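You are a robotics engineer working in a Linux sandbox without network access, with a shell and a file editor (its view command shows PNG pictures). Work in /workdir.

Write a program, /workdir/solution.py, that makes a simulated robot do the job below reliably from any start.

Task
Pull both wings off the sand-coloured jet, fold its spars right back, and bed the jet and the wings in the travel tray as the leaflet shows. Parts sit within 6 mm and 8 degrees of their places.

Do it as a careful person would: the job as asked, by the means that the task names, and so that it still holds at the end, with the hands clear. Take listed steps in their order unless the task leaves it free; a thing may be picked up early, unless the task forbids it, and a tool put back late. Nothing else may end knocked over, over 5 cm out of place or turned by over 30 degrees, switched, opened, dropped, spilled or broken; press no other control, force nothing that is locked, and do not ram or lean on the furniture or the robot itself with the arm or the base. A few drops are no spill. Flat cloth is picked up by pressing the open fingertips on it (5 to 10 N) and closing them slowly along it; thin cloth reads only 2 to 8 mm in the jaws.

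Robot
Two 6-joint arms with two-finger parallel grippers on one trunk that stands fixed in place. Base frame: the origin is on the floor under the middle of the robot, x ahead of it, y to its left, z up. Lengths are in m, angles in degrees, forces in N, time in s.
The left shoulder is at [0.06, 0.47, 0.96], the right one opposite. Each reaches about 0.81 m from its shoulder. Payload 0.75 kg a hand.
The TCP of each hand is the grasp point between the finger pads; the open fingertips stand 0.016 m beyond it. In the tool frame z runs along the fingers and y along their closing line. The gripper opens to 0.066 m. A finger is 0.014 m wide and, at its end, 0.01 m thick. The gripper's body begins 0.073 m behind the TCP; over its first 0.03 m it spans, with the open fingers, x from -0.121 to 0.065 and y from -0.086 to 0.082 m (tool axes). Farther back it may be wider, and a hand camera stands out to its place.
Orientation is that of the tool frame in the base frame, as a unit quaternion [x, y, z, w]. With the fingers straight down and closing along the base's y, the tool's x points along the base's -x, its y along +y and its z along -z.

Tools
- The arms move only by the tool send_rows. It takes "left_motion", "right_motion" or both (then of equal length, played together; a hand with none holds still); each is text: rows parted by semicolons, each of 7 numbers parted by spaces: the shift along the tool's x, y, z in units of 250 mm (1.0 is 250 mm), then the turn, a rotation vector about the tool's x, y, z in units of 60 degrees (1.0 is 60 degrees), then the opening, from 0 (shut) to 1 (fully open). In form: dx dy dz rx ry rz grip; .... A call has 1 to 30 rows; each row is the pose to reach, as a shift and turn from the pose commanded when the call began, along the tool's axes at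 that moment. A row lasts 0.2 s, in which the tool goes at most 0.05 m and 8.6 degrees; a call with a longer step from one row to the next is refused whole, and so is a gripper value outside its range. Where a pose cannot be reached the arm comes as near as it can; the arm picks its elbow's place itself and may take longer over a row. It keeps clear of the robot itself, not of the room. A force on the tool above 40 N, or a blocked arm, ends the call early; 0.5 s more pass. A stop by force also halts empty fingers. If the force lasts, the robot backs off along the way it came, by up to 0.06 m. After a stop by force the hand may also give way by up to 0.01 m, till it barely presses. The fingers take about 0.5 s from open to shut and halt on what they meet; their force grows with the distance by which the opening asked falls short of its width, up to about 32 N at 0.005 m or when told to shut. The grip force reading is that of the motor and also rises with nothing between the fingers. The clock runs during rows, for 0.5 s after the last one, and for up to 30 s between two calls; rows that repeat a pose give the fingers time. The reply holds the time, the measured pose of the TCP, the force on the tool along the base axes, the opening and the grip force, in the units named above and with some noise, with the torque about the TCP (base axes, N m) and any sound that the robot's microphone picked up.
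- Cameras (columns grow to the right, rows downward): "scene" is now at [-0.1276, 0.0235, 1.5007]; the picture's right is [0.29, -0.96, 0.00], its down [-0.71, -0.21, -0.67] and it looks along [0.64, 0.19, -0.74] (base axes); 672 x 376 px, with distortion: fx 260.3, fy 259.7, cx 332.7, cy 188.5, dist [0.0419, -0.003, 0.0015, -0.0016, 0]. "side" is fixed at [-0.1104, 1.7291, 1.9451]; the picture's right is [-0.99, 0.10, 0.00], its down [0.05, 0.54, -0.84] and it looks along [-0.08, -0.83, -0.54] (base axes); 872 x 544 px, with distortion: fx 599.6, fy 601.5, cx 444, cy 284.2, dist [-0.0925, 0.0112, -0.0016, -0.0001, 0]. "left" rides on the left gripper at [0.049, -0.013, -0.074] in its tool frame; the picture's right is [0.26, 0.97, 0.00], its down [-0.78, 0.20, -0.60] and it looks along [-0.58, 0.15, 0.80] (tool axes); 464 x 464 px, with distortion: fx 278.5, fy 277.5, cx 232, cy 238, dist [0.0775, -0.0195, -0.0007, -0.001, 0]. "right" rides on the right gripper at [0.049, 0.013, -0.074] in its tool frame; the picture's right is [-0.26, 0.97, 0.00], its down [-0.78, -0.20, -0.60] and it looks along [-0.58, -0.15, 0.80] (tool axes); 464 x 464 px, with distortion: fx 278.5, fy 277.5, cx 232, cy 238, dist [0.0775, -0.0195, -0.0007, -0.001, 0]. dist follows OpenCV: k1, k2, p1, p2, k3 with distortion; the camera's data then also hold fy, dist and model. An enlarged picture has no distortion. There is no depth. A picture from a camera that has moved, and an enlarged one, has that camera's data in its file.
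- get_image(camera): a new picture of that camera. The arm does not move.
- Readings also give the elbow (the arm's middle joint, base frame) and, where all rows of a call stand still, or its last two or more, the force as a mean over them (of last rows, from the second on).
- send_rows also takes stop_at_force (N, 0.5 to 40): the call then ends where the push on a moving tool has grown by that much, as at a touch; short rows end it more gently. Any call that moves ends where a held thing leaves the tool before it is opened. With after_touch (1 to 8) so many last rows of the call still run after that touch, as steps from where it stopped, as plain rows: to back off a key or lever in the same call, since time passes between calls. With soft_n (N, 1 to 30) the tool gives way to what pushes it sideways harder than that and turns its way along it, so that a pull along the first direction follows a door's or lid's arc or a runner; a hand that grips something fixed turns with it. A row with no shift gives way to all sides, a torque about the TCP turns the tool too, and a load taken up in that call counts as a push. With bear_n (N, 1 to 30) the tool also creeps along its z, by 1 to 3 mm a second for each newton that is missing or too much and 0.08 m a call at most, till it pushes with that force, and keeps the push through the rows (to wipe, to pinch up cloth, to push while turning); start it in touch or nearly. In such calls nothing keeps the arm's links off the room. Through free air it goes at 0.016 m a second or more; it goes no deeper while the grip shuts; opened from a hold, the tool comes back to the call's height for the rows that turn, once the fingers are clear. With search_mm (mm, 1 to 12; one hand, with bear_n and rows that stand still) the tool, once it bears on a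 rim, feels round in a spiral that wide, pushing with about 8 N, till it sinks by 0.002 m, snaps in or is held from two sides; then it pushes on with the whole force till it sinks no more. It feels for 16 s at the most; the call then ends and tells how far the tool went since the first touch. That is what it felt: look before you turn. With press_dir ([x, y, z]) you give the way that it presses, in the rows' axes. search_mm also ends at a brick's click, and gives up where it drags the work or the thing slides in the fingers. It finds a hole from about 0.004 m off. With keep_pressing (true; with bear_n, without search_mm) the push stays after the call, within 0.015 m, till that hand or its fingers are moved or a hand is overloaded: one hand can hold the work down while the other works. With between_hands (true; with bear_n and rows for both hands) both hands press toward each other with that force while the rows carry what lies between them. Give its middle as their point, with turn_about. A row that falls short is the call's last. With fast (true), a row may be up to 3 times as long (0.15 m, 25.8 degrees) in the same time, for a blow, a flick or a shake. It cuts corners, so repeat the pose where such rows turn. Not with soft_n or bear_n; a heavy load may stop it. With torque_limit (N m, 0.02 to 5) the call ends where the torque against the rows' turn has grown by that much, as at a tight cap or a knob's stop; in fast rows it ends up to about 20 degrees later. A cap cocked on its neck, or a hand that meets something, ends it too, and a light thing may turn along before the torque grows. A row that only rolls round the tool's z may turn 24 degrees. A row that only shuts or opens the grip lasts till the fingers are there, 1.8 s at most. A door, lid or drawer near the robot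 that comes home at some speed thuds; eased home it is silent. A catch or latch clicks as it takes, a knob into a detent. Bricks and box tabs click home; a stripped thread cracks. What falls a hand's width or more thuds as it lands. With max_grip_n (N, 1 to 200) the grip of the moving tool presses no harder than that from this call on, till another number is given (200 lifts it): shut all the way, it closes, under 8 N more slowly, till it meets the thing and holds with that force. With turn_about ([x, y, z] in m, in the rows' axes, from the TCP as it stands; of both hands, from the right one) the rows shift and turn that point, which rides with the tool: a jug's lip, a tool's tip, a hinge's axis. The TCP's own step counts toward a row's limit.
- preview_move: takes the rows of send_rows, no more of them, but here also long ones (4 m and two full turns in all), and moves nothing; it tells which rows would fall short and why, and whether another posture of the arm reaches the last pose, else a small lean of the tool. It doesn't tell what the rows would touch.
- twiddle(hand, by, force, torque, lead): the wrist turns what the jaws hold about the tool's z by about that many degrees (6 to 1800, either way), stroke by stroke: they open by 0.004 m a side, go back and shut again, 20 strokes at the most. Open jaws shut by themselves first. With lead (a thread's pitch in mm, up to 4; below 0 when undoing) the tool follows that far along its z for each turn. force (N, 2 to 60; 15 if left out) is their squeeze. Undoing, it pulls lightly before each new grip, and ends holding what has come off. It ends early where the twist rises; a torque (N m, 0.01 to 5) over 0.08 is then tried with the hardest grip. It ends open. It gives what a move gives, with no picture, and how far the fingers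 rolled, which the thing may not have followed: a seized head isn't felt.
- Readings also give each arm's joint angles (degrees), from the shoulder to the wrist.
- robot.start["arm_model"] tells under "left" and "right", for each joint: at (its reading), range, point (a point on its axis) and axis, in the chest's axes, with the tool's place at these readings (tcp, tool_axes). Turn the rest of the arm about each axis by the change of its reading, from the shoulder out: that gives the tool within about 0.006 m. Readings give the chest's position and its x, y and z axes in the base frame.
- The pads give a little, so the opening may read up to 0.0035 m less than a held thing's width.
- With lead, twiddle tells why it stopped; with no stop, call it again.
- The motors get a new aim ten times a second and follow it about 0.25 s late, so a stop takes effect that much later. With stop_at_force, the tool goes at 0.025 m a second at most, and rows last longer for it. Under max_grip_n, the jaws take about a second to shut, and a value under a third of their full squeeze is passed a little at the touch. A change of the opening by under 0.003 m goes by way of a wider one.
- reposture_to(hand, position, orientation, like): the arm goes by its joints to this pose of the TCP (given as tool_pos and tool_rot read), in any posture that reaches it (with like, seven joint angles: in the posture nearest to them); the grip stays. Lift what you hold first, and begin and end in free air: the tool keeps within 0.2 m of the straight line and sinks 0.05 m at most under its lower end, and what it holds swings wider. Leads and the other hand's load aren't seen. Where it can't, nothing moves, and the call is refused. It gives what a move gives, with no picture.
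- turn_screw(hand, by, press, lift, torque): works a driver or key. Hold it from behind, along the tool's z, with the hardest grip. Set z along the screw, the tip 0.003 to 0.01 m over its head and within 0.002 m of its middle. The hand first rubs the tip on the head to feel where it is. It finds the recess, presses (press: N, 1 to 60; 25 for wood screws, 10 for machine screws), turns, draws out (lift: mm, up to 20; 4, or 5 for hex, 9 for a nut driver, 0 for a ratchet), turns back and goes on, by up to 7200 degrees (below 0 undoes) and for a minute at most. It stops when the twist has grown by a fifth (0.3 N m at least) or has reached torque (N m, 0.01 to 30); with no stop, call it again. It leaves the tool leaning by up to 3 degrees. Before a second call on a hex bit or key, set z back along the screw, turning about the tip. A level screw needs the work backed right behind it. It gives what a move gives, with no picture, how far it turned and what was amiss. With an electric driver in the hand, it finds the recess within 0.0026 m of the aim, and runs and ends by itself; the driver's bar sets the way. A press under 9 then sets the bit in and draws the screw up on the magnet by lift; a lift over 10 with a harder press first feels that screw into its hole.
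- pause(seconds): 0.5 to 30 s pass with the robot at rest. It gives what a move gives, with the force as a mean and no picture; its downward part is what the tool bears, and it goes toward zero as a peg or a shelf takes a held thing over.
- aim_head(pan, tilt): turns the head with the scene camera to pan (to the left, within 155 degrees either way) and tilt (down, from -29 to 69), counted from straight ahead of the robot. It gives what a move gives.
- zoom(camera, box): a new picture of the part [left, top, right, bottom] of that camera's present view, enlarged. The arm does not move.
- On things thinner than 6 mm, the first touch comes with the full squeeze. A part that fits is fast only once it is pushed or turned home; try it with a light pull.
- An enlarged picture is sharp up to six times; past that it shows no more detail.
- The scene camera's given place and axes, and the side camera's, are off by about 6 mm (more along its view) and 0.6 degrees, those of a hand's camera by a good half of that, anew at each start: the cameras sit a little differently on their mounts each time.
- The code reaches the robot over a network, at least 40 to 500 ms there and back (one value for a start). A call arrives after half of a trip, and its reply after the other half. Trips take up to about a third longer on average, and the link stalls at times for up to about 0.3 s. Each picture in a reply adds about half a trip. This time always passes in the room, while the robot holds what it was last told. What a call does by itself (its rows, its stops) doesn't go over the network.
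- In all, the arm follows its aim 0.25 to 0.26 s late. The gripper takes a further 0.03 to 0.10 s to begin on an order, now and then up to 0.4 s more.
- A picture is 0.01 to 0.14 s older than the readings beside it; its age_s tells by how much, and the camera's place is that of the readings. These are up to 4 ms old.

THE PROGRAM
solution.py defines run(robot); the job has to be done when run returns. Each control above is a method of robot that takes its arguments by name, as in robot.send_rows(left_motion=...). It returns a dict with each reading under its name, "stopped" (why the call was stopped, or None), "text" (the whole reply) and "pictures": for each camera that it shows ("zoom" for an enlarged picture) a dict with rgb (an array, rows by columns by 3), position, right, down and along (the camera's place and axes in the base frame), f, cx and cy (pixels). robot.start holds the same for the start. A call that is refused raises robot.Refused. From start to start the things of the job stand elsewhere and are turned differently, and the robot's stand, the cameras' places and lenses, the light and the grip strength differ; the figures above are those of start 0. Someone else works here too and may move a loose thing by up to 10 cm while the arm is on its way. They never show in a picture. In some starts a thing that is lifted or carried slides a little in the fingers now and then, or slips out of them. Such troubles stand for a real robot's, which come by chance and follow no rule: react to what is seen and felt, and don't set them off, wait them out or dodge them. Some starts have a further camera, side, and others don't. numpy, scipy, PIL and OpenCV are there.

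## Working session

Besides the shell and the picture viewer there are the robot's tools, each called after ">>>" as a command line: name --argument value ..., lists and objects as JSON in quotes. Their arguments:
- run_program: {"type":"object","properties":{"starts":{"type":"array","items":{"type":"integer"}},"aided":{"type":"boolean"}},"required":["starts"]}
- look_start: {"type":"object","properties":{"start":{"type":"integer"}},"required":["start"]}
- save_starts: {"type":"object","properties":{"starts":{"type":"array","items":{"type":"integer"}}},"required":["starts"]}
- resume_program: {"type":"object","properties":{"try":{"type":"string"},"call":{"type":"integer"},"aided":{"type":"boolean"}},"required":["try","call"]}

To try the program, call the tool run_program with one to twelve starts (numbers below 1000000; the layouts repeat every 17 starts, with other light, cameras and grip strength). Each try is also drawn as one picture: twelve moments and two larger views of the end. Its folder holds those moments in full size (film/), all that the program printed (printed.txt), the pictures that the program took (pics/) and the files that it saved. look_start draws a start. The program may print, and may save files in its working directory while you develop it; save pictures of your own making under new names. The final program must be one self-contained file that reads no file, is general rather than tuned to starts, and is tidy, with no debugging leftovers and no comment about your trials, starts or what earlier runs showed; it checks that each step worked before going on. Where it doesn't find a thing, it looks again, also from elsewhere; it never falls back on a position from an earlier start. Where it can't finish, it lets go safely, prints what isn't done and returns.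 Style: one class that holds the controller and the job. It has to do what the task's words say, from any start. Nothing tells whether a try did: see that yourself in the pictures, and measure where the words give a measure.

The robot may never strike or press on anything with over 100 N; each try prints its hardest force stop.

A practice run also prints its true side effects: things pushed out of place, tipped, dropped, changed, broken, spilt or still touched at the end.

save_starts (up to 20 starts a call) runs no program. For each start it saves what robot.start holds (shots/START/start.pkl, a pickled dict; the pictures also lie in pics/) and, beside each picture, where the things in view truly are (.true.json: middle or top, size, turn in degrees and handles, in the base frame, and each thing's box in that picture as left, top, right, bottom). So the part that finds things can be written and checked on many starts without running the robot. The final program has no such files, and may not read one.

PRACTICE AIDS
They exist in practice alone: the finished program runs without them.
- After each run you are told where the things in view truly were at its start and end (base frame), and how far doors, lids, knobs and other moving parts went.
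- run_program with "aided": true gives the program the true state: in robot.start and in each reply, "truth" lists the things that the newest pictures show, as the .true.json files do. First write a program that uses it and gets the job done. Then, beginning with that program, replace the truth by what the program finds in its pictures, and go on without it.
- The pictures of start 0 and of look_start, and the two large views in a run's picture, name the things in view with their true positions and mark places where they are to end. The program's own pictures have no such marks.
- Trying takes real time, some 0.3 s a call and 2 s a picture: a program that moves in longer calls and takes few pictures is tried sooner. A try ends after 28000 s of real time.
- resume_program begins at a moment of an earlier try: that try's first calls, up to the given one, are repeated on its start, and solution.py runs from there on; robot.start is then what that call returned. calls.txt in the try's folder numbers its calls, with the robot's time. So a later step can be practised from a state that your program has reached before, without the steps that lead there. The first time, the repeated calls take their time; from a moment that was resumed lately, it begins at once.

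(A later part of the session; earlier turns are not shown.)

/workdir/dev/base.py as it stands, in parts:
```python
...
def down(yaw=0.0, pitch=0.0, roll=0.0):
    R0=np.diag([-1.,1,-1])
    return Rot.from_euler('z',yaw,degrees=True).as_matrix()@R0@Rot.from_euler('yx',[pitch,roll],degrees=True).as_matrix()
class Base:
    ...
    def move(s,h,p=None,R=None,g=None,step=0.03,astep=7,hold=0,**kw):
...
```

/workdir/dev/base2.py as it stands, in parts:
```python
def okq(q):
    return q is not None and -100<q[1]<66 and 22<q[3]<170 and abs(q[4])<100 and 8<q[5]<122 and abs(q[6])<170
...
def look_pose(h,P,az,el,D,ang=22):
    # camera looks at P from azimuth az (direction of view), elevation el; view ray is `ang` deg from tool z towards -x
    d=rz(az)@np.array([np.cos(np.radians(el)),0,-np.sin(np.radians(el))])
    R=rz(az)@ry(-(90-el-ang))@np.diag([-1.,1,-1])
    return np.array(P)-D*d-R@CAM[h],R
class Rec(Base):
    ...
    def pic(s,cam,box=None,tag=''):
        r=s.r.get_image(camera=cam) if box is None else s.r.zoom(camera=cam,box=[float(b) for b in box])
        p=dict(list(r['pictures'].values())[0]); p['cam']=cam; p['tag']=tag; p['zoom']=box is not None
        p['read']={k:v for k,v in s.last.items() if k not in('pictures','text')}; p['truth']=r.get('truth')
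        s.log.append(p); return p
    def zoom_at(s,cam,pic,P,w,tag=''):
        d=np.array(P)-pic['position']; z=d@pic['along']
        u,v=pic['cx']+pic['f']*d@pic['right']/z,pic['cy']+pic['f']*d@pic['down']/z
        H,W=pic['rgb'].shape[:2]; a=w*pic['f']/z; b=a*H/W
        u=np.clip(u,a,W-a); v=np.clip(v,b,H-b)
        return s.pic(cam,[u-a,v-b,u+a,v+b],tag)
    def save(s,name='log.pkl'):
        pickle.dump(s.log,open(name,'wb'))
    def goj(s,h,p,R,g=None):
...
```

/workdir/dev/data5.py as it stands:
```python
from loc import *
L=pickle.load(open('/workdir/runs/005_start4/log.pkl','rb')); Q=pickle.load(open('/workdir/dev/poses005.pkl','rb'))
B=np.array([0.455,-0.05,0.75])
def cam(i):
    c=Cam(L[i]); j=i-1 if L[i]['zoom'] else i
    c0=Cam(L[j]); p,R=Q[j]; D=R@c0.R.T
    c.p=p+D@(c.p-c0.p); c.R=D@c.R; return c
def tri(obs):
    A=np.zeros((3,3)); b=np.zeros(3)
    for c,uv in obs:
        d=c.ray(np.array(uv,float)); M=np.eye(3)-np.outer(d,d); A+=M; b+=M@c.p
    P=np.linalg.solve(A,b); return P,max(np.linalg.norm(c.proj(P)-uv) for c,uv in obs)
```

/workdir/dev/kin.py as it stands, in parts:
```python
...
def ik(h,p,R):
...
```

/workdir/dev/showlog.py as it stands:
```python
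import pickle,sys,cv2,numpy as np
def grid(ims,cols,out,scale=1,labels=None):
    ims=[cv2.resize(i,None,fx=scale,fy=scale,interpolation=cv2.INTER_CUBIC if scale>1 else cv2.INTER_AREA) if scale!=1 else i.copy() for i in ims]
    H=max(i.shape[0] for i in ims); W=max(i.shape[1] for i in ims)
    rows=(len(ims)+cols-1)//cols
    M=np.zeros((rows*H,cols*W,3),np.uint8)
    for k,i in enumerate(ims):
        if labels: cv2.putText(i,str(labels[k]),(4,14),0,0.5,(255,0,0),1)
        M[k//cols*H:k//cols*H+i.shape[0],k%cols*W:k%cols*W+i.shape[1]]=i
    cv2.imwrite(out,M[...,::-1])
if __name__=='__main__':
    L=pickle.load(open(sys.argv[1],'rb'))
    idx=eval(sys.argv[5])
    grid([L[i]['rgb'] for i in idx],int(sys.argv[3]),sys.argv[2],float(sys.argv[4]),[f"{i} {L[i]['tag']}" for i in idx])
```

>>> run_program --starts '[4]' --aided true

```text
start 4: the program ran to its end; ended at 154 s after 115 calls; force stops 0; side effects: none; picture: runs/008_start4/film.png
truly, at the start (base frame, m): sand-coloured jet middle [0.497, 0.278, 0.8], turned -133.0 degrees; sand-coloured port wing middle [0.347, 0.118, 0.753], turned -101.0 degrees; sand-coloured starboard wing middle [0.585, 0.119, 0.753], turned -90.0 degrees; travel board middle [0.455, -0.05, 0.747], turned -90.0 degrees; port stub spar middle [0.405, 0.298, 0.797], turned to 0.0 degrees (shut 48.0, open 0.0); travel tray middle [0.435, -0.265, 0.763], turned -90.0 degrees; starboard stub spar middle [0.524, 0.187, 0.797], turned to 0.0 degrees (shut 48.0, open 0.0)
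truly, at the end (base frame, m): sand-coloured jet middle [0.497, 0.278, 0.8], turned -133.0 degrees; sand-coloured port wing middle [0.347, 0.118, 0.753], turned -101.0 degrees; sand-coloured starboard wing middle [0.585, 0.119, 0.753], turned -90.0 degrees; port stub spar middle [0.405, 0.298, 0.797], turned to 0.0 degrees (shut 48.0, open 0.0); starboard stub spar middle [0.524, 0.187, 0.797], turned to 0.0 degrees (shut 48.0, open 0.0); travel board middle [0.455, -0.05, 0.747], turned -90.0 degrees; travel tray middle [0.435, -0.265, 0.763], turned -90.0 degrees
truly, parts that move: port stub spar turns from 48 (shut) to 0 (open) degrees: 0 at the start, 0 to 0 on the way, 0 at the end; starboard stub spar turns from 48 (shut) to 0 (open) degrees: 0 at the start, 0 to 0 on the way, 0 at the end
repost left t 7.4 p [0.4206 0.2599 0.9083] err [-2.069  -0.7129 -1.7   ] rot [0.11 0.57 0.11] F [0.1, -0.4, 2.5] w 0.066 0.1 q [30.2, 17.1, 0.0, 96.8, 0.2, 66.7, 30.1]
 -0.3  0.6 -1.9|0.7 ; -0.0  1.0 -2.7|0.5 ; -0.0  0.8 -3.2|0.4 ; -0.8  0.7 -4.1|0.5 ; -1.2 -0.3 -1.9|0.5 ; -1.2 -0.1 -0.8|0.3 ; -1.0  0.1 -0.4|0.5 ;
 -1.0  1.5  0.1|0.3 ; -1.1  1.6 -3.0|0.5 ; -1.0 -0.3 -3.0|0.5 ; -1.8 -0.2 -2.8|0.3 ; -0.3 -0.7 -0.6|0.3 ;  0.6  0.4 -0.7|0.3 ;  0.7  0.4 -0.5|0.2 ;
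 -1.4  1.3 -1.1|0.5 ; -1.6  1.5 -1.6|0.5 ; -1.7  1.3 -1.8|0.5 ; -2.2  1.5 -6.2|1.0 ; -1.1  1.2 -9.0|1.2 ; -0.9 -0.1 -10.5|1.1 ;  0.3 -0.6 -11.7|0.9 ;
 -1.5 -1.1 -1.1|0.5 ; -1.6 -0.9 -1.6|0.5 ; -1.9 -0.5 -1.8|0.5 ; -1.7 -0.0 -4.1|0.7 ; -1.7  0.1 -7.4|0.9 ; -0.2 -0.0 -9.2|0.8 ;  0.1 -0.0 -10.9|0.8 ;
repost left t 57.1 p [0.5889 0.1053 0.8982] err [ -1.6659   2.3002 -11.8   ] rot [0.92 0.81 0.11] F [-4.2, 3.5, -0.6] w 0.066 0.0 q [32.0, 53.6, 0.0, 37.4, 8.8, 70.0, -17.9]
 -4.0  1.0 -16.6|1.8 ; -2.8  0.2 -12.3|1.5 ;  1.2 -0.4  1.1|0.4 ;  0.3  0.4 -1.4|0.2 ; -1.1  1.2 -1.0|0.2 ;  2.0  0.5  7.4|0.6 ;  2.6 -0.1  8.0|0.8 ;
 -1.7  1.4 -7.6|1.0 ; -0.8  1.1 -9.3|0.6 ;  0.7 -0.2  2.4|0.1 ;  0.6  0.1 -1.5|0.1 ; -0.6  0.7 -4.3|0.5 ; -0.4  0.5 -5.6|0.4 ; -1.0 -0.4 -4.5|0.2 ;
 -3.5  0.7 -22.0|2.2 ; -3.7  0.3 -21.7|2.2 ; -3.6  0.3 -21.5|2.2 ; -0.2 -0.1 -14.0|1.5 ; -0.1  0.2 -14.3|1.5 ;  0.5  0.1 -15.6|1.3 ;  0.8  0.0 -17.5|1.3 ;
 -4.0  1.7 -27.9|2.9 ; -4.1  1.8 -27.9|2.8 ; -4.0  1.8 -27.5|2.8 ; -1.3  0.1 -19.9|1.9 ; -0.1 -0.7 -16.2|1.5 ;  0.3 -0.6 -16.2|1.5 ;  0.8 -0.7 -18.8|1.3 ;
repost left t 108.6 p [0.3864 0.3697 0.9023] err [-1.9708  0.8298 -7.7   ] rot [0.69 1.36 0.04] F [4.0, -1.5, -1.6] w 0.066 0.1 q [29.9, 0.9, 0.0, 124.5, -29.3, 50.9, 99.1]
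 -1.3 -0.9 -0.4|0.4 ; -1.4  0.4 -2.1|0.4 ; -0.1  0.3 -1.6|0.3 ;  0.9  0.6 -1.5|0.2 ; -0.2  1.0 -1.8|0.3 ; -0.5  1.2 -1.7|0.4 ; -0.7  0.8 -1.0|0.4 ;
  0.1  1.3 -1.2|0.3 ; -0.2  0.6 -1.9|0.5 ; -0.3 -0.6 -1.6|0.4 ; -0.9 -1.1 -2.1|0.3 ; -0.9 -1.1 -0.5|0.2 ; -0.5  0.1 -0.0|0.1 ; -0.5  0.4 -0.0|0.2 ;
 -0.3  0.4 -1.1|0.4 ; -0.8  0.8 -1.7|0.4 ; -1.0  1.0 -1.9|0.5 ; -0.7  0.9 -4.1|0.5 ; -0.5  0.6 -6.8|0.6 ;  0.3  0.4 -9.5|0.7 ; -0.1  0.5 -10.8|0.8 ;
 -1.2 -0.2 -0.4|0.4 ; -1.4 -0.1 -0.8|0.4 ; -1.6  0.1 -0.8|0.4 ; -1.1 -0.5 -3.7|0.6 ; -0.5 -0.7 -4.6|0.5 ;  0.6 -0.7 -5.9|0.5 ;  0.5 -0.0 -8.3|0.5 ;
```

```bash
cd /workdir; cat runs/008_start4/printed.txt
```

```text
repost left t 7.4 p [0.4206 0.2599 0.9083] err [-2.069  -0.7129 -1.7   ] rot [0.11 0.57 0.11] F [0.1, -0.4, 2.5] w 0.066 0.1 q [30.2, 17.1, 0.0, 96.8, 0.2, 66.7, 30.1]
 -0.3  0.6 -1.9|0.7 ; -0.0  1.0 -2.7|0.5 ; -0.0  0.8 -3.2|0.4 ; -0.8  0.7 -4.1|0.5 ; -1.2 -0.3 -1.9|0.5 ; -1.2 -0.1 -0.8|0.3 ; -1.0  0.1 -0.4|0.5 ;
 -1.0  1.5  0.1|0.3 ; -1.1  1.6 -3.0|0.5 ; -1.0 -0.3 -3.0|0.5 ; -1.8 -0.2 -2.8|0.3 ; -0.3 -0.7 -0.6|0.3 ;  0.6  0.4 -0.7|0.3 ;  0.7  0.4 -0.5|0.2 ;
 -1.4  1.3 -1.1|0.5 ; -1.6  1.5 -1.6|0.5 ; -1.7  1.3 -1.8|0.5 ; -2.2  1.5 -6.2|1.0 ; -1.1  1.2 -9.0|1.2 ; -0.9 -0.1 -10.5|1.1 ;  0.3 -0.6 -11.7|0.9 ;
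 -1.5 -1.1 -1.1|0.5 ; -1.6 -0.9 -1.6|0.5 ; -1.9 -0.5 -1.8|0.5 ; -1.7 -0.0 -4.1|0.7 ; -1.7  0.1 -7.4|0.9 ; -0.2 -0.0 -9.2|0.8 ;  0.1 -0.0 -10.9|0.8 ;
repost left t 57.1 p [0.5889 0.1053 0.8982] err [ -1.6659   2.3002 -11.8   ] rot [0.92 0.81 0.11] F [-4.2, 3.5, -0.6] w 0.066 0.0 q [32.0, 53.6, 0.0, 37.4, 8.8, 70.0, -17.9]
 -4.0  1.0 -16.6|1.8 ; -2.8  0.2 -12.3|1.5 ;  1.2 -0.4  1.1|0.4 ;  0.3  0.4 -1.4|0.2 ; -1.1  1.2 -1.0|0.2 ;  2.0  0.5  7.4|0.6 ;  2.6 -0.1  8.0|0.8 ;
 -1.7  1.4 -7.6|1.0 ; -0.8  1.1 -9.3|0.6 ;  0.7 -0.2  2.4|0.1 ;  0.6  0.1 -1.5|0.1 ; -0.6  0.7 -4.3|0.5 ; -0.4  0.5 -5.6|0.4 ; -1.0 -0.4 -4.5|0.2 ;
 -3.5  0.7 -22.0|2.2 ; -3.7  0.3 -21.7|2.2 ; -3.6  0.3 -21.5|2.2 ; -0.2 -0.1 -14.0|1.5 ; -0.1  0.2 -14.3|1.5 ;  0.5  0.1 -15.6|1.3 ;  0.8  0.0 -17.5|1.3 ;
 -4.0  1.7 -27.9|2.9 ; -4.1  1.8 -27.9|2.8 ; -4.0  1.8 -27.5|2.8 ; -1.3  0.1 -19.9|1.9 ; -0.1 -0.7 -16.2|1.5 ;  0.3 -0.6 -16.2|1.5 ;  0.8 -0.7 -18.8|1.3 ;
repost left t 108.6 p [0.3864 0.3697 0.9023] err [-1.9708  0.8298 -7.7   ] rot [0.69 1.36 0.04] F [4.0, -1.5, -1.6] w 0.066 0.1 q [29.9, 0.9, 0.0, 124.5, -29.3, 50.9, 99.1]
 -1.3 -0.9 -0.4|0.4 ; -1.4  0.4 -2.1|0.4 ; -0.1  0.3 -1.6|0.3 ;  0.9  0.6 -1.5|0.2 ; -0.2  1.0 -1.8|0.3 ; -0.5  1.2 -1.7|0.4 ; -0.7  0.8 -1.0|0.4 ;
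  0.1  1.3 -1.2|0.3 ; -0.2  0.6 -1.9|0.5 ; -0.3 -0.6 -1.6|0.4 ; -0.9 -1.1 -2.1|0.3 ; -0.9 -1.1 -0.5|0.2 ; -0.5  0.1 -0.0|0.1 ; -0.5  0.4 -0.0|0.2 ;
 -0.3  0.4 -1.1|0.4 ; -0.8  0.8 -1.7|0.4 ; -1.0  1.0 -1.9|0.5 ; -0.7  0.9 -4.1|0.5 ; -0.5  0.6 -6.8|0.6 ;  0.3  0.4 -9.5|0.7 ; -0.1  0.5 -10.8|0.8 ;
 -1.2 -0.2 -0.4|0.4 ; -1.4 -0.1 -0.8|0.4 ; -1.6  0.1 -0.8|0.4 ; -1.1 -0.5 -3.7|0.6 ; -0.5 -0.7 -4.6|0.5 ;  0.6 -0.7 -5.9|0.5 ;  0.5 -0.0 -8.3|0.5 ;
```

```bash
cd /workdir; cat dev/base.py dev/kin.py dev/base2.py > solution.py; cat >> solution.py <<'E'
def run(robot):
    b=Rec(robot)
    T={t['name']:t for t in robot.start['truth']} if isinstance(robot.start['truth'],list) else {t['name']:t for t in robot.start['truth']['things']}
    b.move('right',[0.25,-0.55,1.05],down(0)); b.move('left',[0.25,0.6,1.05],down(0))
    robot.aim_head(pan=0,tilt=48)
    sc=b.pic('scene')
    B=np.array(T['travel board']['centre'])
    b.zoom_at('scene',sc,B,0.56,'board')
    b.zoom_at('scene',sc,B+[0.03,0.22,0.02],0.36,'mat')
    b.zoom_at('scene',sc,B+[0.03,0.18,0.02],0.27,'mat2')
    for h,s in(('left',1),('right',-1)):
        b.goj(h,np.array([0.45,s*0.58,1.0]),down(s*-20))
        for g in(1,0.7,0.35,0.0):
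            b.move(h,g=g,hold=4); b.pic(h,tag='g%.2f'%g)
        b.move(h,g=1,hold=2)
    for P,az,el,D in[(B+[0.0,0.2,0.03],-20,75,0.38),(B+[0.08,0.15,0.03],-50,70,0.3),(B+[-0.1,0.15,0.03],-40,85,0.3)]:
        p,R=look_pose('left',P,az,el,D,28)
        if not okq(ik('left',p,R)): print('skip'); continue
        b.goj('left',p,R); b.move('left',hold=1); b.pic('left',tag='look')
    b.goj('left',np.array([0.45,0.58,1.0]),down(-20))
    for P,az,el,D in[(B+[-0.02,-0.1,0.0],60,75,0.3),(B+[-0.02,-0.15,0.0],10,80,0.3)]:
        p,R=look_pose('right',P,az,el,D,28)
        if not okq(ik('right',p,R)): print('skip'); continue
        b.goj('right',p,R); b.move('right',hold=1); b.pic('right',tag='look')
    b.save()
E
```

```text
(no output)
```

>>> run_program --starts '[0,1,2,3,5,7,9,11,12,13,14,15]' --aided true

```text
start 0: the program ran to its end; ended at 63 s after 40 calls; force stops 0; side effects: none; picture: runs/009_start0/film.png
truly, at the start (base frame, m): sand-coloured jet middle [0.551, 0.23, 0.8], turned -102.0 degrees; sand-coloured port wing middle [0.394, 0.167, 0.753], turned -97.0 degrees; sand-coloured starboard wing middle [0.635, 0.17, 0.794], turned -90.0 degrees; port stub spar middle [0.461, 0.199, 0.797], turned to 0.0 degrees (shut 48.0, open 0.0); starboard stub spar middle [0.621, 0.166, 0.797], turned to 0.0 degrees (shut 48.0, open 0.0); travel tray middle [0.485, -0.215, 0.763], turned -90.0 degrees; travel board middle [0.505, 0.0, 0.747], turned -90.0 degrees
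truly, at the end (base frame, m): sand-coloured jet middle [0.551, 0.23, 0.8], turned -102.0 degrees; sand-coloured port wing middle [0.394, 0.167, 0.753], turned -97.0 degrees; sand-coloured starboard wing middle [0.635, 0.17, 0.794], turned -90.0 degrees; travel tray middle [0.485, -0.215, 0.763], turned -90.0 degrees; travel board middle [0.505, 0.0, 0.747], turned -90.0 degrees; travel leaflet middle [0.833, -0.125, 0.873], turned -95.0 degrees; port stub spar middle [0.461, 0.199, 0.797], turned to 0.0 degrees (shut 48.0, open 0.0); starboard stub spar middle [0.621, 0.166, 0.797], turned to 0.0 degrees (shut 48.0, open 0.0)
truly, parts that move: port stub spar turns from 48 (shut) to 0 (open) degrees: 0 at the start, 0 to 0 on the way, 0 at the end; starboard stub spar turns from 48 (shut) to 0 (open) degrees: 0 at the start, 0 to 0 on the way, 0 at the end
skip

start 1: the program ran to its end; ended at 50 s after 40 calls; force stops 0; side effects: none; picture: runs/009_start1/film.png
truly, at the start (base frame, m): sand-coloured jet middle [0.497, 0.241, 0.8], turned -35.0 degrees; sand-coloured port wing middle [0.345, 0.119, 0.753], turned -90.0 degrees; sand-coloured starboard wing middle [0.581, 0.118, 0.792], turned -88.0 degrees; travel board middle [0.455, -0.05, 0.747], turned -90.0 degrees; travel tray middle [0.435, -0.265, 0.763], turned -90.0 degrees; port stub spar middle [0.49, 0.146, 0.797], turned to 0.0 degrees (shut 48.0, open 0.0)
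truly, at the end (base frame, m): sand-coloured jet middle [0.497, 0.241, 0.8], turned -35.0 degrees; sand-coloured port wing middle [0.345, 0.119, 0.753], turned -90.0 degrees; sand-coloured starboard wing middle [0.581, 0.118, 0.792], turned -88.0 degrees; travel tray middle [0.435, -0.265, 0.763], turned -90.0 degrees; travel board middle [0.455, -0.05, 0.747], turned -90.0 degrees; travel leaflet middle [0.754, -0.224, 0.873], turned -90.0 degrees; starboard stub spar middle [0.583, 0.28, 0.797], turned to 0.0 degrees (shut 48.0, open 0.0); port stub spar middle [0.49, 0.146, 0.797], turned to 0.0 degrees (shut 48.0, open 0.0)
truly, parts that move: port stub spar turns from 48 (shut) to 0 (open) degrees: 0 at the start, 0 to 0 on the way, 0 at the end; starboard stub spar turns from 48 (shut) to 0 (open) degrees: 0 at the start, 0 to 0 on the way, 0 at the end
skip

start 2: the program ran to its end; ended at 32 s after 28 calls; force stops 0; side effects: none; picture: runs/009_start2/film.png
truly, at the start (base frame, m): sand-coloured jet middle [0.543, 0.236, 0.8], turned -80.0 degrees; sand-coloured port wing middle [0.445, 0.161, 0.753], turned -96.0 degrees; sand-coloured starboard wing middle [0.685, 0.169, 0.753], turned -89.0 degrees; port stub spar middle [0.471, 0.175, 0.797], turned to 0.0 degrees (shut 48.0, open 0.0); starboard stub spar middle [0.631, 0.202, 0.797], turned to 0.0 degrees (shut 48.0, open 0.0); travel board middle [0.555, 0.0, 0.747], turned -90.0 degrees; travel tray middle [0.535, -0.215, 0.763], turned -90.0 degrees
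truly, at the end (base frame, m): sand-coloured jet middle [0.543, 0.236, 0.8], turned -80.0 degrees; sand-coloured port wing middle [0.445, 0.161, 0.753], turned -96.0 degrees; sand-coloured starboard wing middle [0.685, 0.169, 0.753], turned -89.0 degrees
truly, parts that move: port stub spar turns from 48 (shut) to 0 (open) degrees: 0 at the start, 0 to 0 on the way, 0 at the end; starboard stub spar turns from 48 (shut) to 0 (open) degrees: 0 at the start, 0 to 0 on the way, 0 at the end
skip
skip
skip
skip
skip

start 3: the program ran to its end; ended at 47 s after 37 calls; force stops 0; side effects: none; picture: runs/009_start3/film.png
truly, at the start (base frame, m): sand-coloured jet middle [0.452, 0.217, 0.8], turned -98.0 degrees; sand-coloured port wing middle [0.347, 0.067, 0.808], turned -90.0 degrees; sand-coloured starboard wing middle [0.581, 0.068, 0.753], turned -87.0 degrees; port stub spar middle [0.364, 0.181, 0.797], turned to 0.0 degrees (shut 48.0, open 0.0); travel board middle [0.455, -0.1, 0.747], turned -90.0 degrees; starboard stub spar middle [0.526, 0.158, 0.797], turned to 0.0 degrees (shut 48.0, open 0.0); travel tray middle [0.435, -0.315, 0.763], turned -90.0 degrees
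truly, at the end (base frame, m): sand-coloured jet middle [0.452, 0.217, 0.8], turned -98.0 degrees; sand-coloured port wing middle [0.347, 0.067, 0.808], turned -90.0 degrees; sand-coloured starboard wing middle [0.581, 0.068, 0.753], turned -87.0 degrees; travel tray middle [0.435, -0.315, 0.763], turned -90.0 degrees; travel board middle [0.455, -0.1, 0.747], turned -90.0 degrees; travel leaflet middle [0.759, -0.299, 0.873], turned -94.0 degrees
truly, parts that move: port stub spar turns from 48 (shut) to 0 (open) degrees: 0 at the start, 0 to 0 on the way, 0 at the end; starboard stub spar turns from 48 (shut) to 0 (open) degrees: 0 at the start, 0 to 0 on the way, 0 at the end
skip
skip

start 5: the program ran to its end; ended at 52 s after 40 calls; force stops 0; side effects: none; picture: runs/009_start5/film.png
truly, at the start (base frame, m): sand-coloured jet middle [0.489, 0.297, 0.8], turned -24.0 degrees; sand-coloured port wing middle [0.395, 0.169, 0.753], turned -90.0 degrees; sand-coloured starboard wing middle [0.705, 0.155, 0.749], turned -90.0 degrees; port stub spar middle [0.501, 0.203, 0.797], turned to 0.0 degrees (shut 48.0, open 0.0); starboard stub spar middle [0.566, 0.352, 0.797], turned to 0.0 degrees (shut 48.0, open 0.0); travel board middle [0.505, 0.0, 0.747], turned -90.0 degrees; travel tray middle [0.485, -0.215, 0.763], turned -90.0 degrees
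truly, at the end (base frame, m): sand-coloured jet middle [0.489, 0.297, 0.8], turned -24.0 degrees; sand-coloured port wing middle [0.395, 0.169, 0.753], turned -90.0 degrees; sand-coloured starboard wing middle [0.705, 0.155, 0.749], turned -90.0 degrees; travel tray middle [0.485, -0.215, 0.763], turned -90.0 degrees; travel board middle [0.505, 0.0, 0.747], turned -90.0 degrees; starboard stub spar middle [0.566, 0.352, 0.797], turned to 0.0 degrees (shut 48.0, open 0.0); travel leaflet middle [0.823, -0.133, 0.873], turned -99.0 degrees; port stub spar middle [0.501, 0.203, 0.797], turned to 0.0 degrees (shut 48.0, open 0.0)
truly, parts that move: port stub spar turns from 48 (shut) to 0 (open) degrees: 0 at the start, 0 to 0 on the way, 0 at the end; starboard stub spar turns from 48 (shut) to 0 (open) degrees: 0 at the start, 0 to 0 on the way, 0 at the end
skip

start 7: the program ran to its end; ended at 61 s after 40 calls; force stops 0; side effects: none; picture: runs/009_start7/film.png
truly, at the start (base frame, m): sand-coloured jet middle [0.51, 0.254, 0.8], turned -105.0 degrees; sand-coloured port wing middle [0.391, 0.172, 0.803], turned -91.0 degrees; sand-coloured starboard wing middle [0.637, 0.17, 0.797], turned -97.0 degrees; port stub spar middle [0.419, 0.229, 0.797], turned to 0.0 degrees (shut 48.0, open 0.0); travel board middle [0.505, 0.0, 0.747], turned -90.0 degrees; travel tray middle [0.485, -0.215, 0.763], turned -90.0 degrees; starboard stub spar middle [0.576, 0.186, 0.797], turned to 1.5 degrees (shut 48.0, open 0.0)
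truly, at the end (base frame, m): sand-coloured jet middle [0.513, 0.254, 0.8], turned -104.0 degrees; sand-coloured port wing middle [0.373, 0.174, 0.753], turned -80.0 degrees; sand-coloured starboard wing middle [0.632, 0.164, 0.753], turned 29.0 degrees; travel tray middle [0.485, -0.215, 0.763], turned -90.0 degrees; travel board middle [0.505, 0.0, 0.747], turned -90.0 degrees; travel leaflet middle [0.815, -0.116, 0.873], turned -85.0 degrees; starboard stub spar middle [0.579, 0.187, 0.797], turned to 1.7 degrees (shut 48.0, open 0.0); port stub spar middle [0.422, 0.228, 0.797], turned to 0.0 degrees (shut 48.0, open 0.0)
truly, parts that move: port stub spar turns from 48 (shut) to 0 (open) degrees: 0 at the start, 0 to 0 on the way, 0 at the end; starboard stub spar turns from 48 (shut) to 0 (open) degrees: 1.5 at the start, 1.5 to 1.7 on the way, 1.7 at the end
skip

start 9: the program ran to its end; ended at 38 s after 28 calls; force stops 0; side effects: none; picture: runs/009_start9/film.png
truly, at the start (base frame, m): sand-coloured jet middle [0.574, 0.248, 0.8], turned -86.0 degrees; sand-coloured port wing middle [0.445, 0.118, 0.753], turned -84.0 degrees; sand-coloured starboard wing middle [0.717, 0.137, 0.753], turned -132.0 degrees; travel board middle [0.555, -0.05, 0.747], turned -90.0 degrees; travel tray middle [0.535, -0.265, 0.763], turned -90.0 degrees; port stub spar middle [0.496, 0.194, 0.797], turned to 0.0 degrees (shut 48.0, open 0.0)
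truly, at the end (base frame, m): sand-coloured jet middle [0.574, 0.248, 0.8], turned -86.0 degrees; sand-coloured port wing middle [0.445, 0.118, 0.753], turned -84.0 degrees; sand-coloured starboard wing middle [0.717, 0.137, 0.753], turned -132.0 degrees; travel tray middle [0.535, -0.265, 0.763], turned -90.0 degrees; port stub spar middle [0.496, 0.194, 0.797], turned to 0.0 degrees (shut 48.0, open 0.0)
truly, parts that move: port stub spar turns from 48 (shut) to 0 (open) degrees: 0 at the start, 0 to 0 on the way, 0 at the end
skip
skip
skip
skip
skip

start 11: the program ran to its end; ended at 49 s after 34 calls; force stops 0; side effects: none; picture: runs/009_start11/film.png
truly, at the start (base frame, m): sand-coloured jet middle [0.467, 0.215, 0.8], turned -56.0 degrees; sand-coloured port wing middle [0.395, 0.118, 0.753], turned -89.0 degrees; sand-coloured starboard wing middle [0.635, 0.119, 0.794], turned -90.0 degrees; port stub spar middle [0.426, 0.13, 0.797], turned to 0.0 degrees (shut 48.0, open 0.0); starboard stub spar middle [0.562, 0.22, 0.797], turned to 0.0 degrees (shut 48.0, open 0.0); travel board middle [0.505, -0.05, 0.747], turned -90.0 degrees; travel tray middle [0.485, -0.265, 0.763], turned -90.0 degrees
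truly, at the end (base frame, m): sand-coloured jet middle [0.467, 0.215, 0.8], turned -56.0 degrees; sand-coloured port wing middle [0.395, 0.118, 0.753], turned -89.0 degrees; sand-coloured starboard wing middle [0.635, 0.119, 0.794], turned -90.0 degrees; travel tray middle [0.485, -0.265, 0.763], turned -90.0 degrees; travel board middle [0.505, -0.05, 0.747], turned -90.0 degrees; travel leaflet middle [0.814, -0.278, 0.873], turned -92.0 degrees; port stub spar middle [0.426, 0.13, 0.797], turned to 0.0 degrees (shut 48.0, open 0.0); starboard stub spar middle [0.562, 0.22, 0.797], turned to 0.0 degrees (shut 48.0, open 0.0)
truly, parts that move: port stub spar turns from 48 (shut) to 0 (open) degrees: 0 at the start, 0 to 0 on the way, 0 at the end; starboard stub spar turns from 48 (shut) to 0 (open) degrees: 0 at the start, 0 to 0 on the way, 0 at the end
skip
skip
skip

start 12: the program ran to its end; ended at 57 s after 40 calls; force stops 0; side effects: none; picture: runs/009_start12/film.png
truly, at the start (base frame, m): sand-coloured jet middle [0.5, 0.212, 0.8], turned -112.0 degrees; sand-coloured port wing middle [0.342, 0.134, 0.753], turned 134.0 degrees; sand-coloured starboard wing middle [0.584, 0.119, 0.753], turned -90.0 degrees; port stub spar middle [0.406, 0.197, 0.797], turned to 0.0 degrees (shut 48.0, open 0.0); starboard stub spar middle [0.558, 0.137, 0.797], turned to 0.0 degrees (shut 48.0, open 0.0); travel board middle [0.455, -0.05, 0.747], turned -90.0 degrees; travel tray middle [0.435, -0.265, 0.763], turned -90.0 degrees
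truly, at the end (base frame, m): sand-coloured jet middle [0.5, 0.212, 0.8], turned -112.0 degrees; sand-coloured port wing middle [0.342, 0.134, 0.753], turned 134.0 degrees; sand-coloured starboard wing middle [0.584, 0.119, 0.753], turned -90.0 degrees; travel tray middle [0.435, -0.265, 0.763], turned -90.0 degrees; travel board middle [0.455, -0.05, 0.747], turned -90.0 degrees; travel leaflet middle [0.762, -0.27, 0.873], turned -84.0 degrees; starboard stub spar middle [0.558, 0.137, 0.797], turned to 0.0 degrees (shut 48.0, open 0.0); port stub spar middle [0.406, 0.197, 0.797], turned to 0.0 degrees (shut 48.0, open 0.0)
truly, parts that move: port stub spar turns from 48 (shut) to 0 (open) degrees: 0 at the start, 0 to 0 on the way, 0 at the end; starboard stub spar turns from 48 (shut) to 0 (open) degrees: 0 at the start, 0 to 0 on the way, 0 at the end
skip

start 13: the program ran to its end; ended at 49 s after 40 calls; force stops 0; side effects: none; picture: runs/009_start13/film.png
truly, at the start (base frame, m): sand-coloured jet middle [0.575, 0.211, 0.796], turned -153.0 degrees; sand-coloured port wing middle [0.345, 0.119, 0.753], turned -90.0 degrees; sand-coloured starboard wing middle [0.592, 0.118, 0.762], turned -80.0 degrees; travel tray middle [0.435, -0.265, 0.763], turned -90.0 degrees; port stub spar middle [0.495, 0.262, 0.796], turned to -0.0 degrees (shut 48.0, open 0.0); travel board middle [0.455, -0.05, 0.747], turned -90.0 degrees; starboard stub spar middle [0.568, 0.116, 0.796], turned to -0.0 degrees (shut 48.0, open 0.0); travel leaflet middle [0.77, -0.229, 0.873], turned -89.0 degrees
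truly, at the end (base frame, m): sand-coloured jet middle [0.575, 0.211, 0.796], turned -153.0 degrees; sand-coloured port wing middle [0.345, 0.119, 0.753], turned -90.0 degrees; sand-coloured starboard wing middle [0.592, 0.118, 0.762], turned -80.0 degrees; travel tray middle [0.435, -0.265, 0.763], turned -90.0 degrees; travel board middle [0.455, -0.05, 0.747], turned -90.0 degrees; travel leaflet middle [0.77, -0.229, 0.873], turned -89.0 degrees; port stub spar middle [0.495, 0.262, 0.796], turned to -0.0 degrees (shut 48.0, open 0.0); starboard stub spar middle [0.568, 0.116, 0.796], turned to -0.0 degrees (shut 48.0, open 0.0)
truly, parts that move: port stub spar turns from 48 (shut) to 0 (open) degrees: -0 at the start, -0 to -0 on the way, -0 at the end; starboard stub spar turns from 48 (shut) to 0 (open) degrees: -0 at the start, -0 to -0 on the way, -0 at the end
skip

start 14: the program ran to its end; ended at 49 s after 40 calls; force stops 0; side effects: none; picture: runs/009_start14/film.png
truly, at the start (base frame, m): sand-coloured jet middle [0.613, 0.272, 0.8], turned -123.0 degrees; sand-coloured port wing middle [0.393, 0.156, 0.753], turned -111.0 degrees; sand-coloured starboard wing middle [0.656, 0.159, 0.77], turned -97.0 degrees; port stub spar middle [0.518, 0.277, 0.797], turned to 0.0 degrees (shut 48.0, open 0.0); starboard stub spar middle [0.654, 0.187, 0.797], turned to 0.0 degrees (shut 48.0, open 0.0); travel board middle [0.505, 0.0, 0.747], turned -90.0 degrees; travel tray middle [0.485, -0.215, 0.763], turned -90.0 degrees
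truly, at the end (base frame, m): sand-coloured jet middle [0.613, 0.272, 0.8], turned -123.0 degrees; sand-coloured port wing middle [0.393, 0.156, 0.753], turned -111.0 degrees; sand-coloured starboard wing middle [0.656, 0.159, 0.77], turned -97.0 degrees; travel tray middle [0.485, -0.215, 0.763], turned -90.0 degrees; travel board middle [0.505, 0.0, 0.747], turned -90.0 degrees; port stub spar middle [0.518, 0.277, 0.797], turned to 0.0 degrees (shut 48.0, open 0.0); travel leaflet middle [0.818, -0.224, 0.873], turned -97.0 degrees; starboard stub spar middle [0.654, 0.187, 0.797], turned to 0.0 degrees (shut 48.0, open 0.0)
truly, parts that move: port stub spar turns from 48 (shut) to 0 (open) degrees: 0 at the start, 0 to 0 on the way, 0 at the end; starboard stub spar turns from 48 (shut) to 0 (open) degrees: 0 at the start, 0 to 0 on the way, 0 at the end
skip

start 15: the program ran to its end; ended at 53 s after 34 calls; force stops 0; side effects: none; picture: runs/009_start15/film.png
truly, at the start (base frame, m): sand-coloured jet middle [0.55, 0.168, 0.8], turned -111.0 degrees; sand-coloured port wing middle [0.408, 0.043, 0.8], turned -73.0 degrees; sand-coloured starboard wing middle [0.655, 0.07, 0.796], turned -82.0 degrees; travel board middle [0.505, -0.1, 0.747], turned -90.0 degrees; travel tray middle [0.485, -0.315, 0.763], turned -90.0 degrees; port stub spar middle [0.457, 0.152, 0.797], turned to 0.0 degrees (shut 48.0, open 0.0); starboard stub spar middle [0.608, 0.093, 0.797], turned to 3.3 degrees (shut 48.0, open 0.0)
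truly, at the end (base frame, m): sand-coloured jet middle [0.55, 0.168, 0.8], turned -111.0 degrees; sand-coloured port wing middle [0.408, 0.043, 0.8], turned -73.0 degrees; sand-coloured starboard wing middle [0.655, 0.07, 0.796], turned -82.0 degrees; travel tray middle [0.485, -0.315, 0.763], turned -90.0 degrees; travel board middle [0.505, -0.1, 0.747], turned -90.0 degrees; travel leaflet middle [0.836, -0.3, 0.873], turned -91.0 degrees; starboard stub spar middle [0.608, 0.093, 0.797], turned to 3.3 degrees (shut 48.0, open 0.0); port stub spar middle [0.457, 0.152, 0.797], turned to 0.0 degrees (shut 48.0, open 0.0)
truly, parts that move: port stub spar turns from 48 (shut) to 0 (open) degrees: 0 at the start, 0 to 0 on the way, 0 at the end; starboard stub spar turns from 48 (shut) to 0 (open) degrees: 3.3 at the start, 3.3 to 3.3 on the way, 3.3 at the end
skip
skip
skip
```

```bash
cd /workdir/dev; python3 -c "
import pickle,numpy as np
from showlog import grid
L=pickle.load(open('../runs/009_start7/log.pkl','rb'))
for p in L:
    T=p['truth']; T=T if isinstance(T,list) else T['things']
    print(p['read']['t'],p['cam'],p['tag'],[(t['name'][-12:],t['centre'],t['yaw'],t['tilt']) for t in T if 'wing' in t['name']]) if p['tag'] in('','mat','look') else 0
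ims=[];lab=[]
for s in (0,1,3,7,11,12,13,14,15):
    L=pickle.load(open(f'../runs/009_start{s}/log.pkl','rb')); ims.append(L[3]['rgb']); lab.append(s)
grid(ims,3,'../v/a.png',1,lab)
"
```

```text
7.9 scene  [('ed port wing', [0.373, 0.174, 0.753], -80.0, 0), ('arboard wing', [0.642, 0.171, 0.798], -98.0, 9)]
7.9 scene mat [('ed port wing', [0.373, 0.174, 0.753], -80.0, 0), ('arboard wing', [0.642, 0.171, 0.798], -98.0, 9)]
43.9 left look [('ed port wing', [0.373, 0.174, 0.753], -80.0, 0), ('arboard wing', [0.632, 0.164, 0.753], 29.0, 180)]
47.1 left look [('ed port wing', [0.373, 0.174, 0.753], -80.0, 0), ('arboard wing', [0.632, 0.164, 0.753], 29.0, 180)]
56.2 right look [('ed port wing', [0.373, 0.174, 0.753], -80.0, 0), ('arboard wing', [0.632, 0.164, 0.753], 29.0, 180)]
60.7 right look [('ed port wing', [0.373, 0.174, 0.753], -80.0, 0), ('arboard wing', [0.632, 0.164, 0.753], 29.0, 180)]
```

View /workdir/v/a.png

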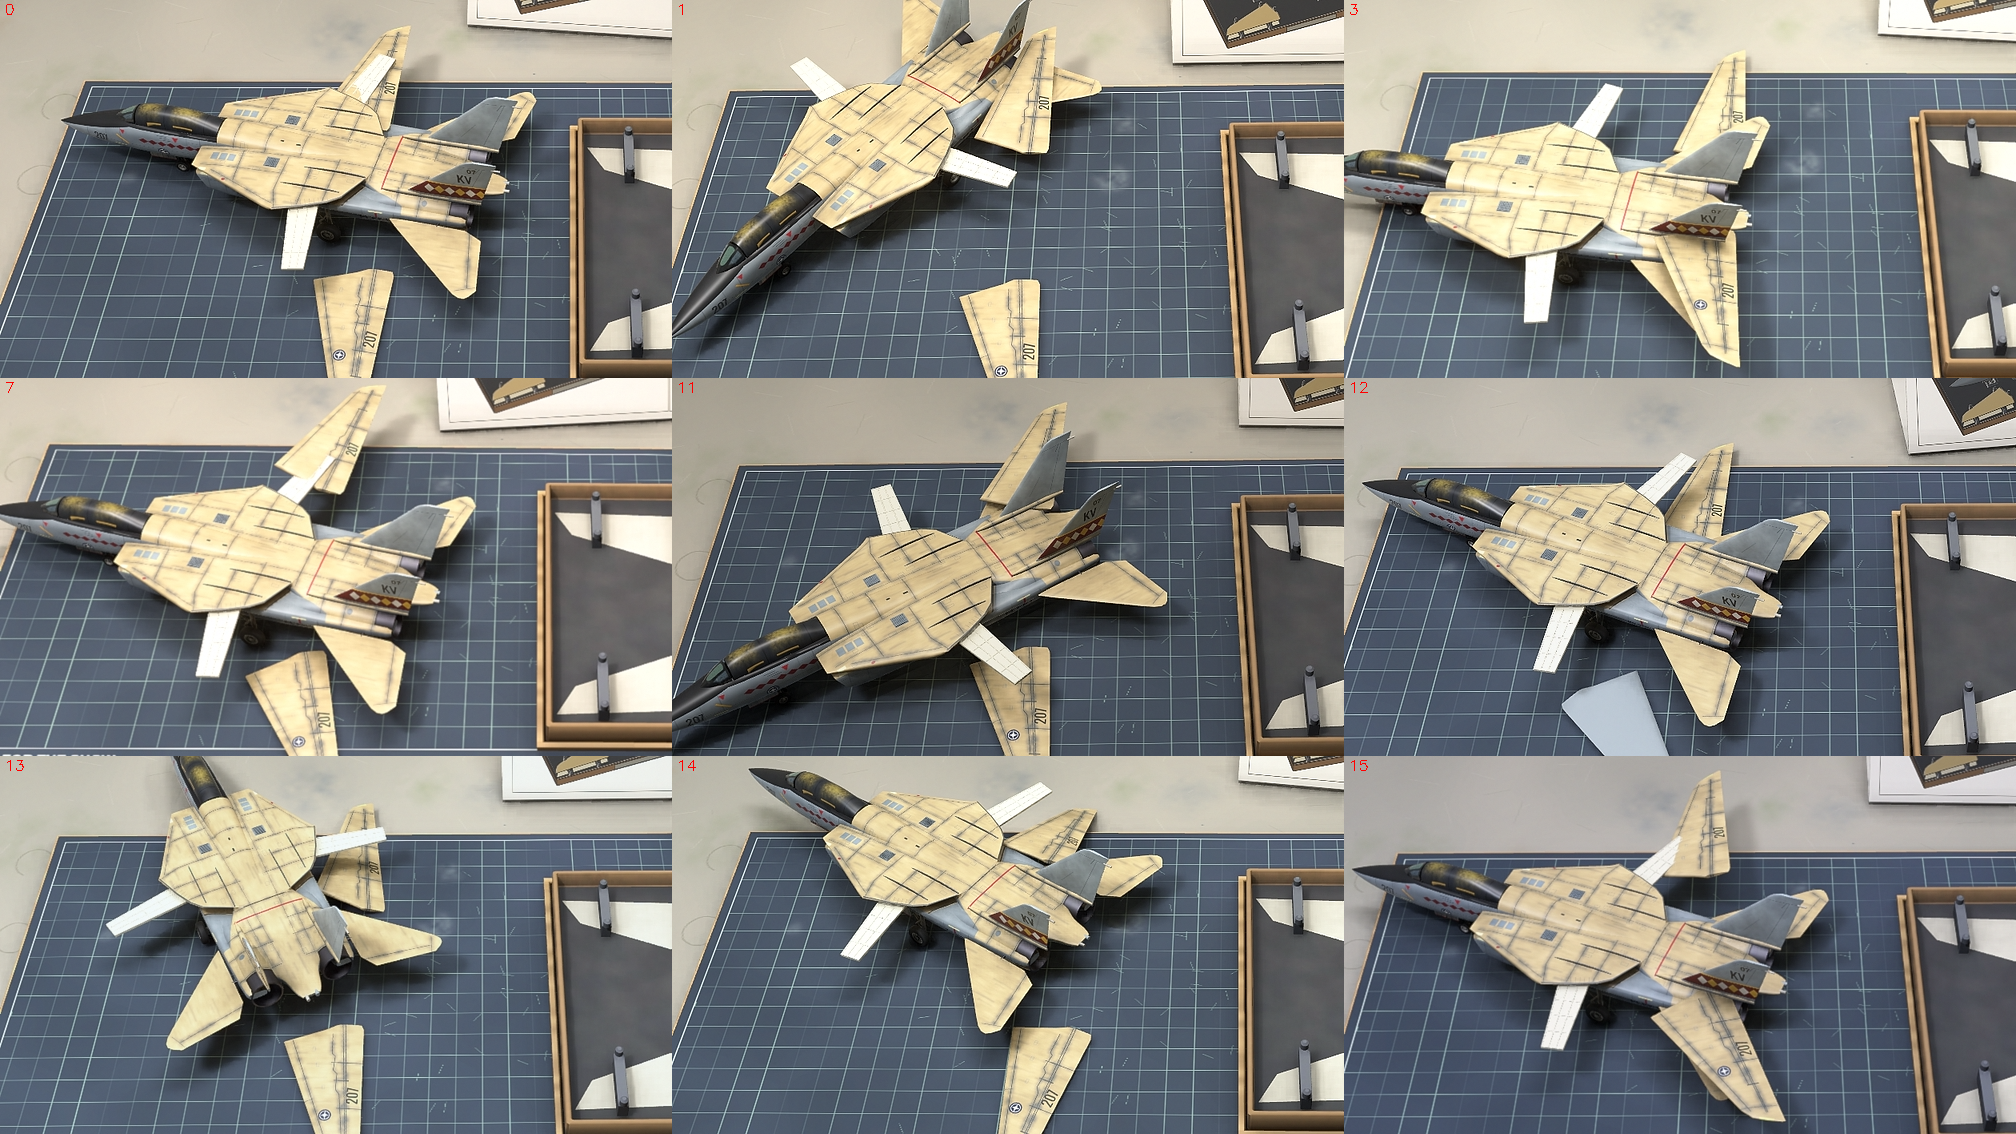

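```bash
cd /workdir
cd dev; python3 -c "
import pickle,numpy as np
from showlog import grid
L=pickle.load(open('../runs/009_start3/log.pkl','rb'))
ims=[(255*(L[i]['rgb']/255)**0.55).astype(np.uint8) for i in range(4,12)]
grid(ims,4,'../v/a.png',1,[str(L[i]['read'][L[i]['cam']+'_width']) for i in range(4,12)])
"
```

```text
(no output)
```

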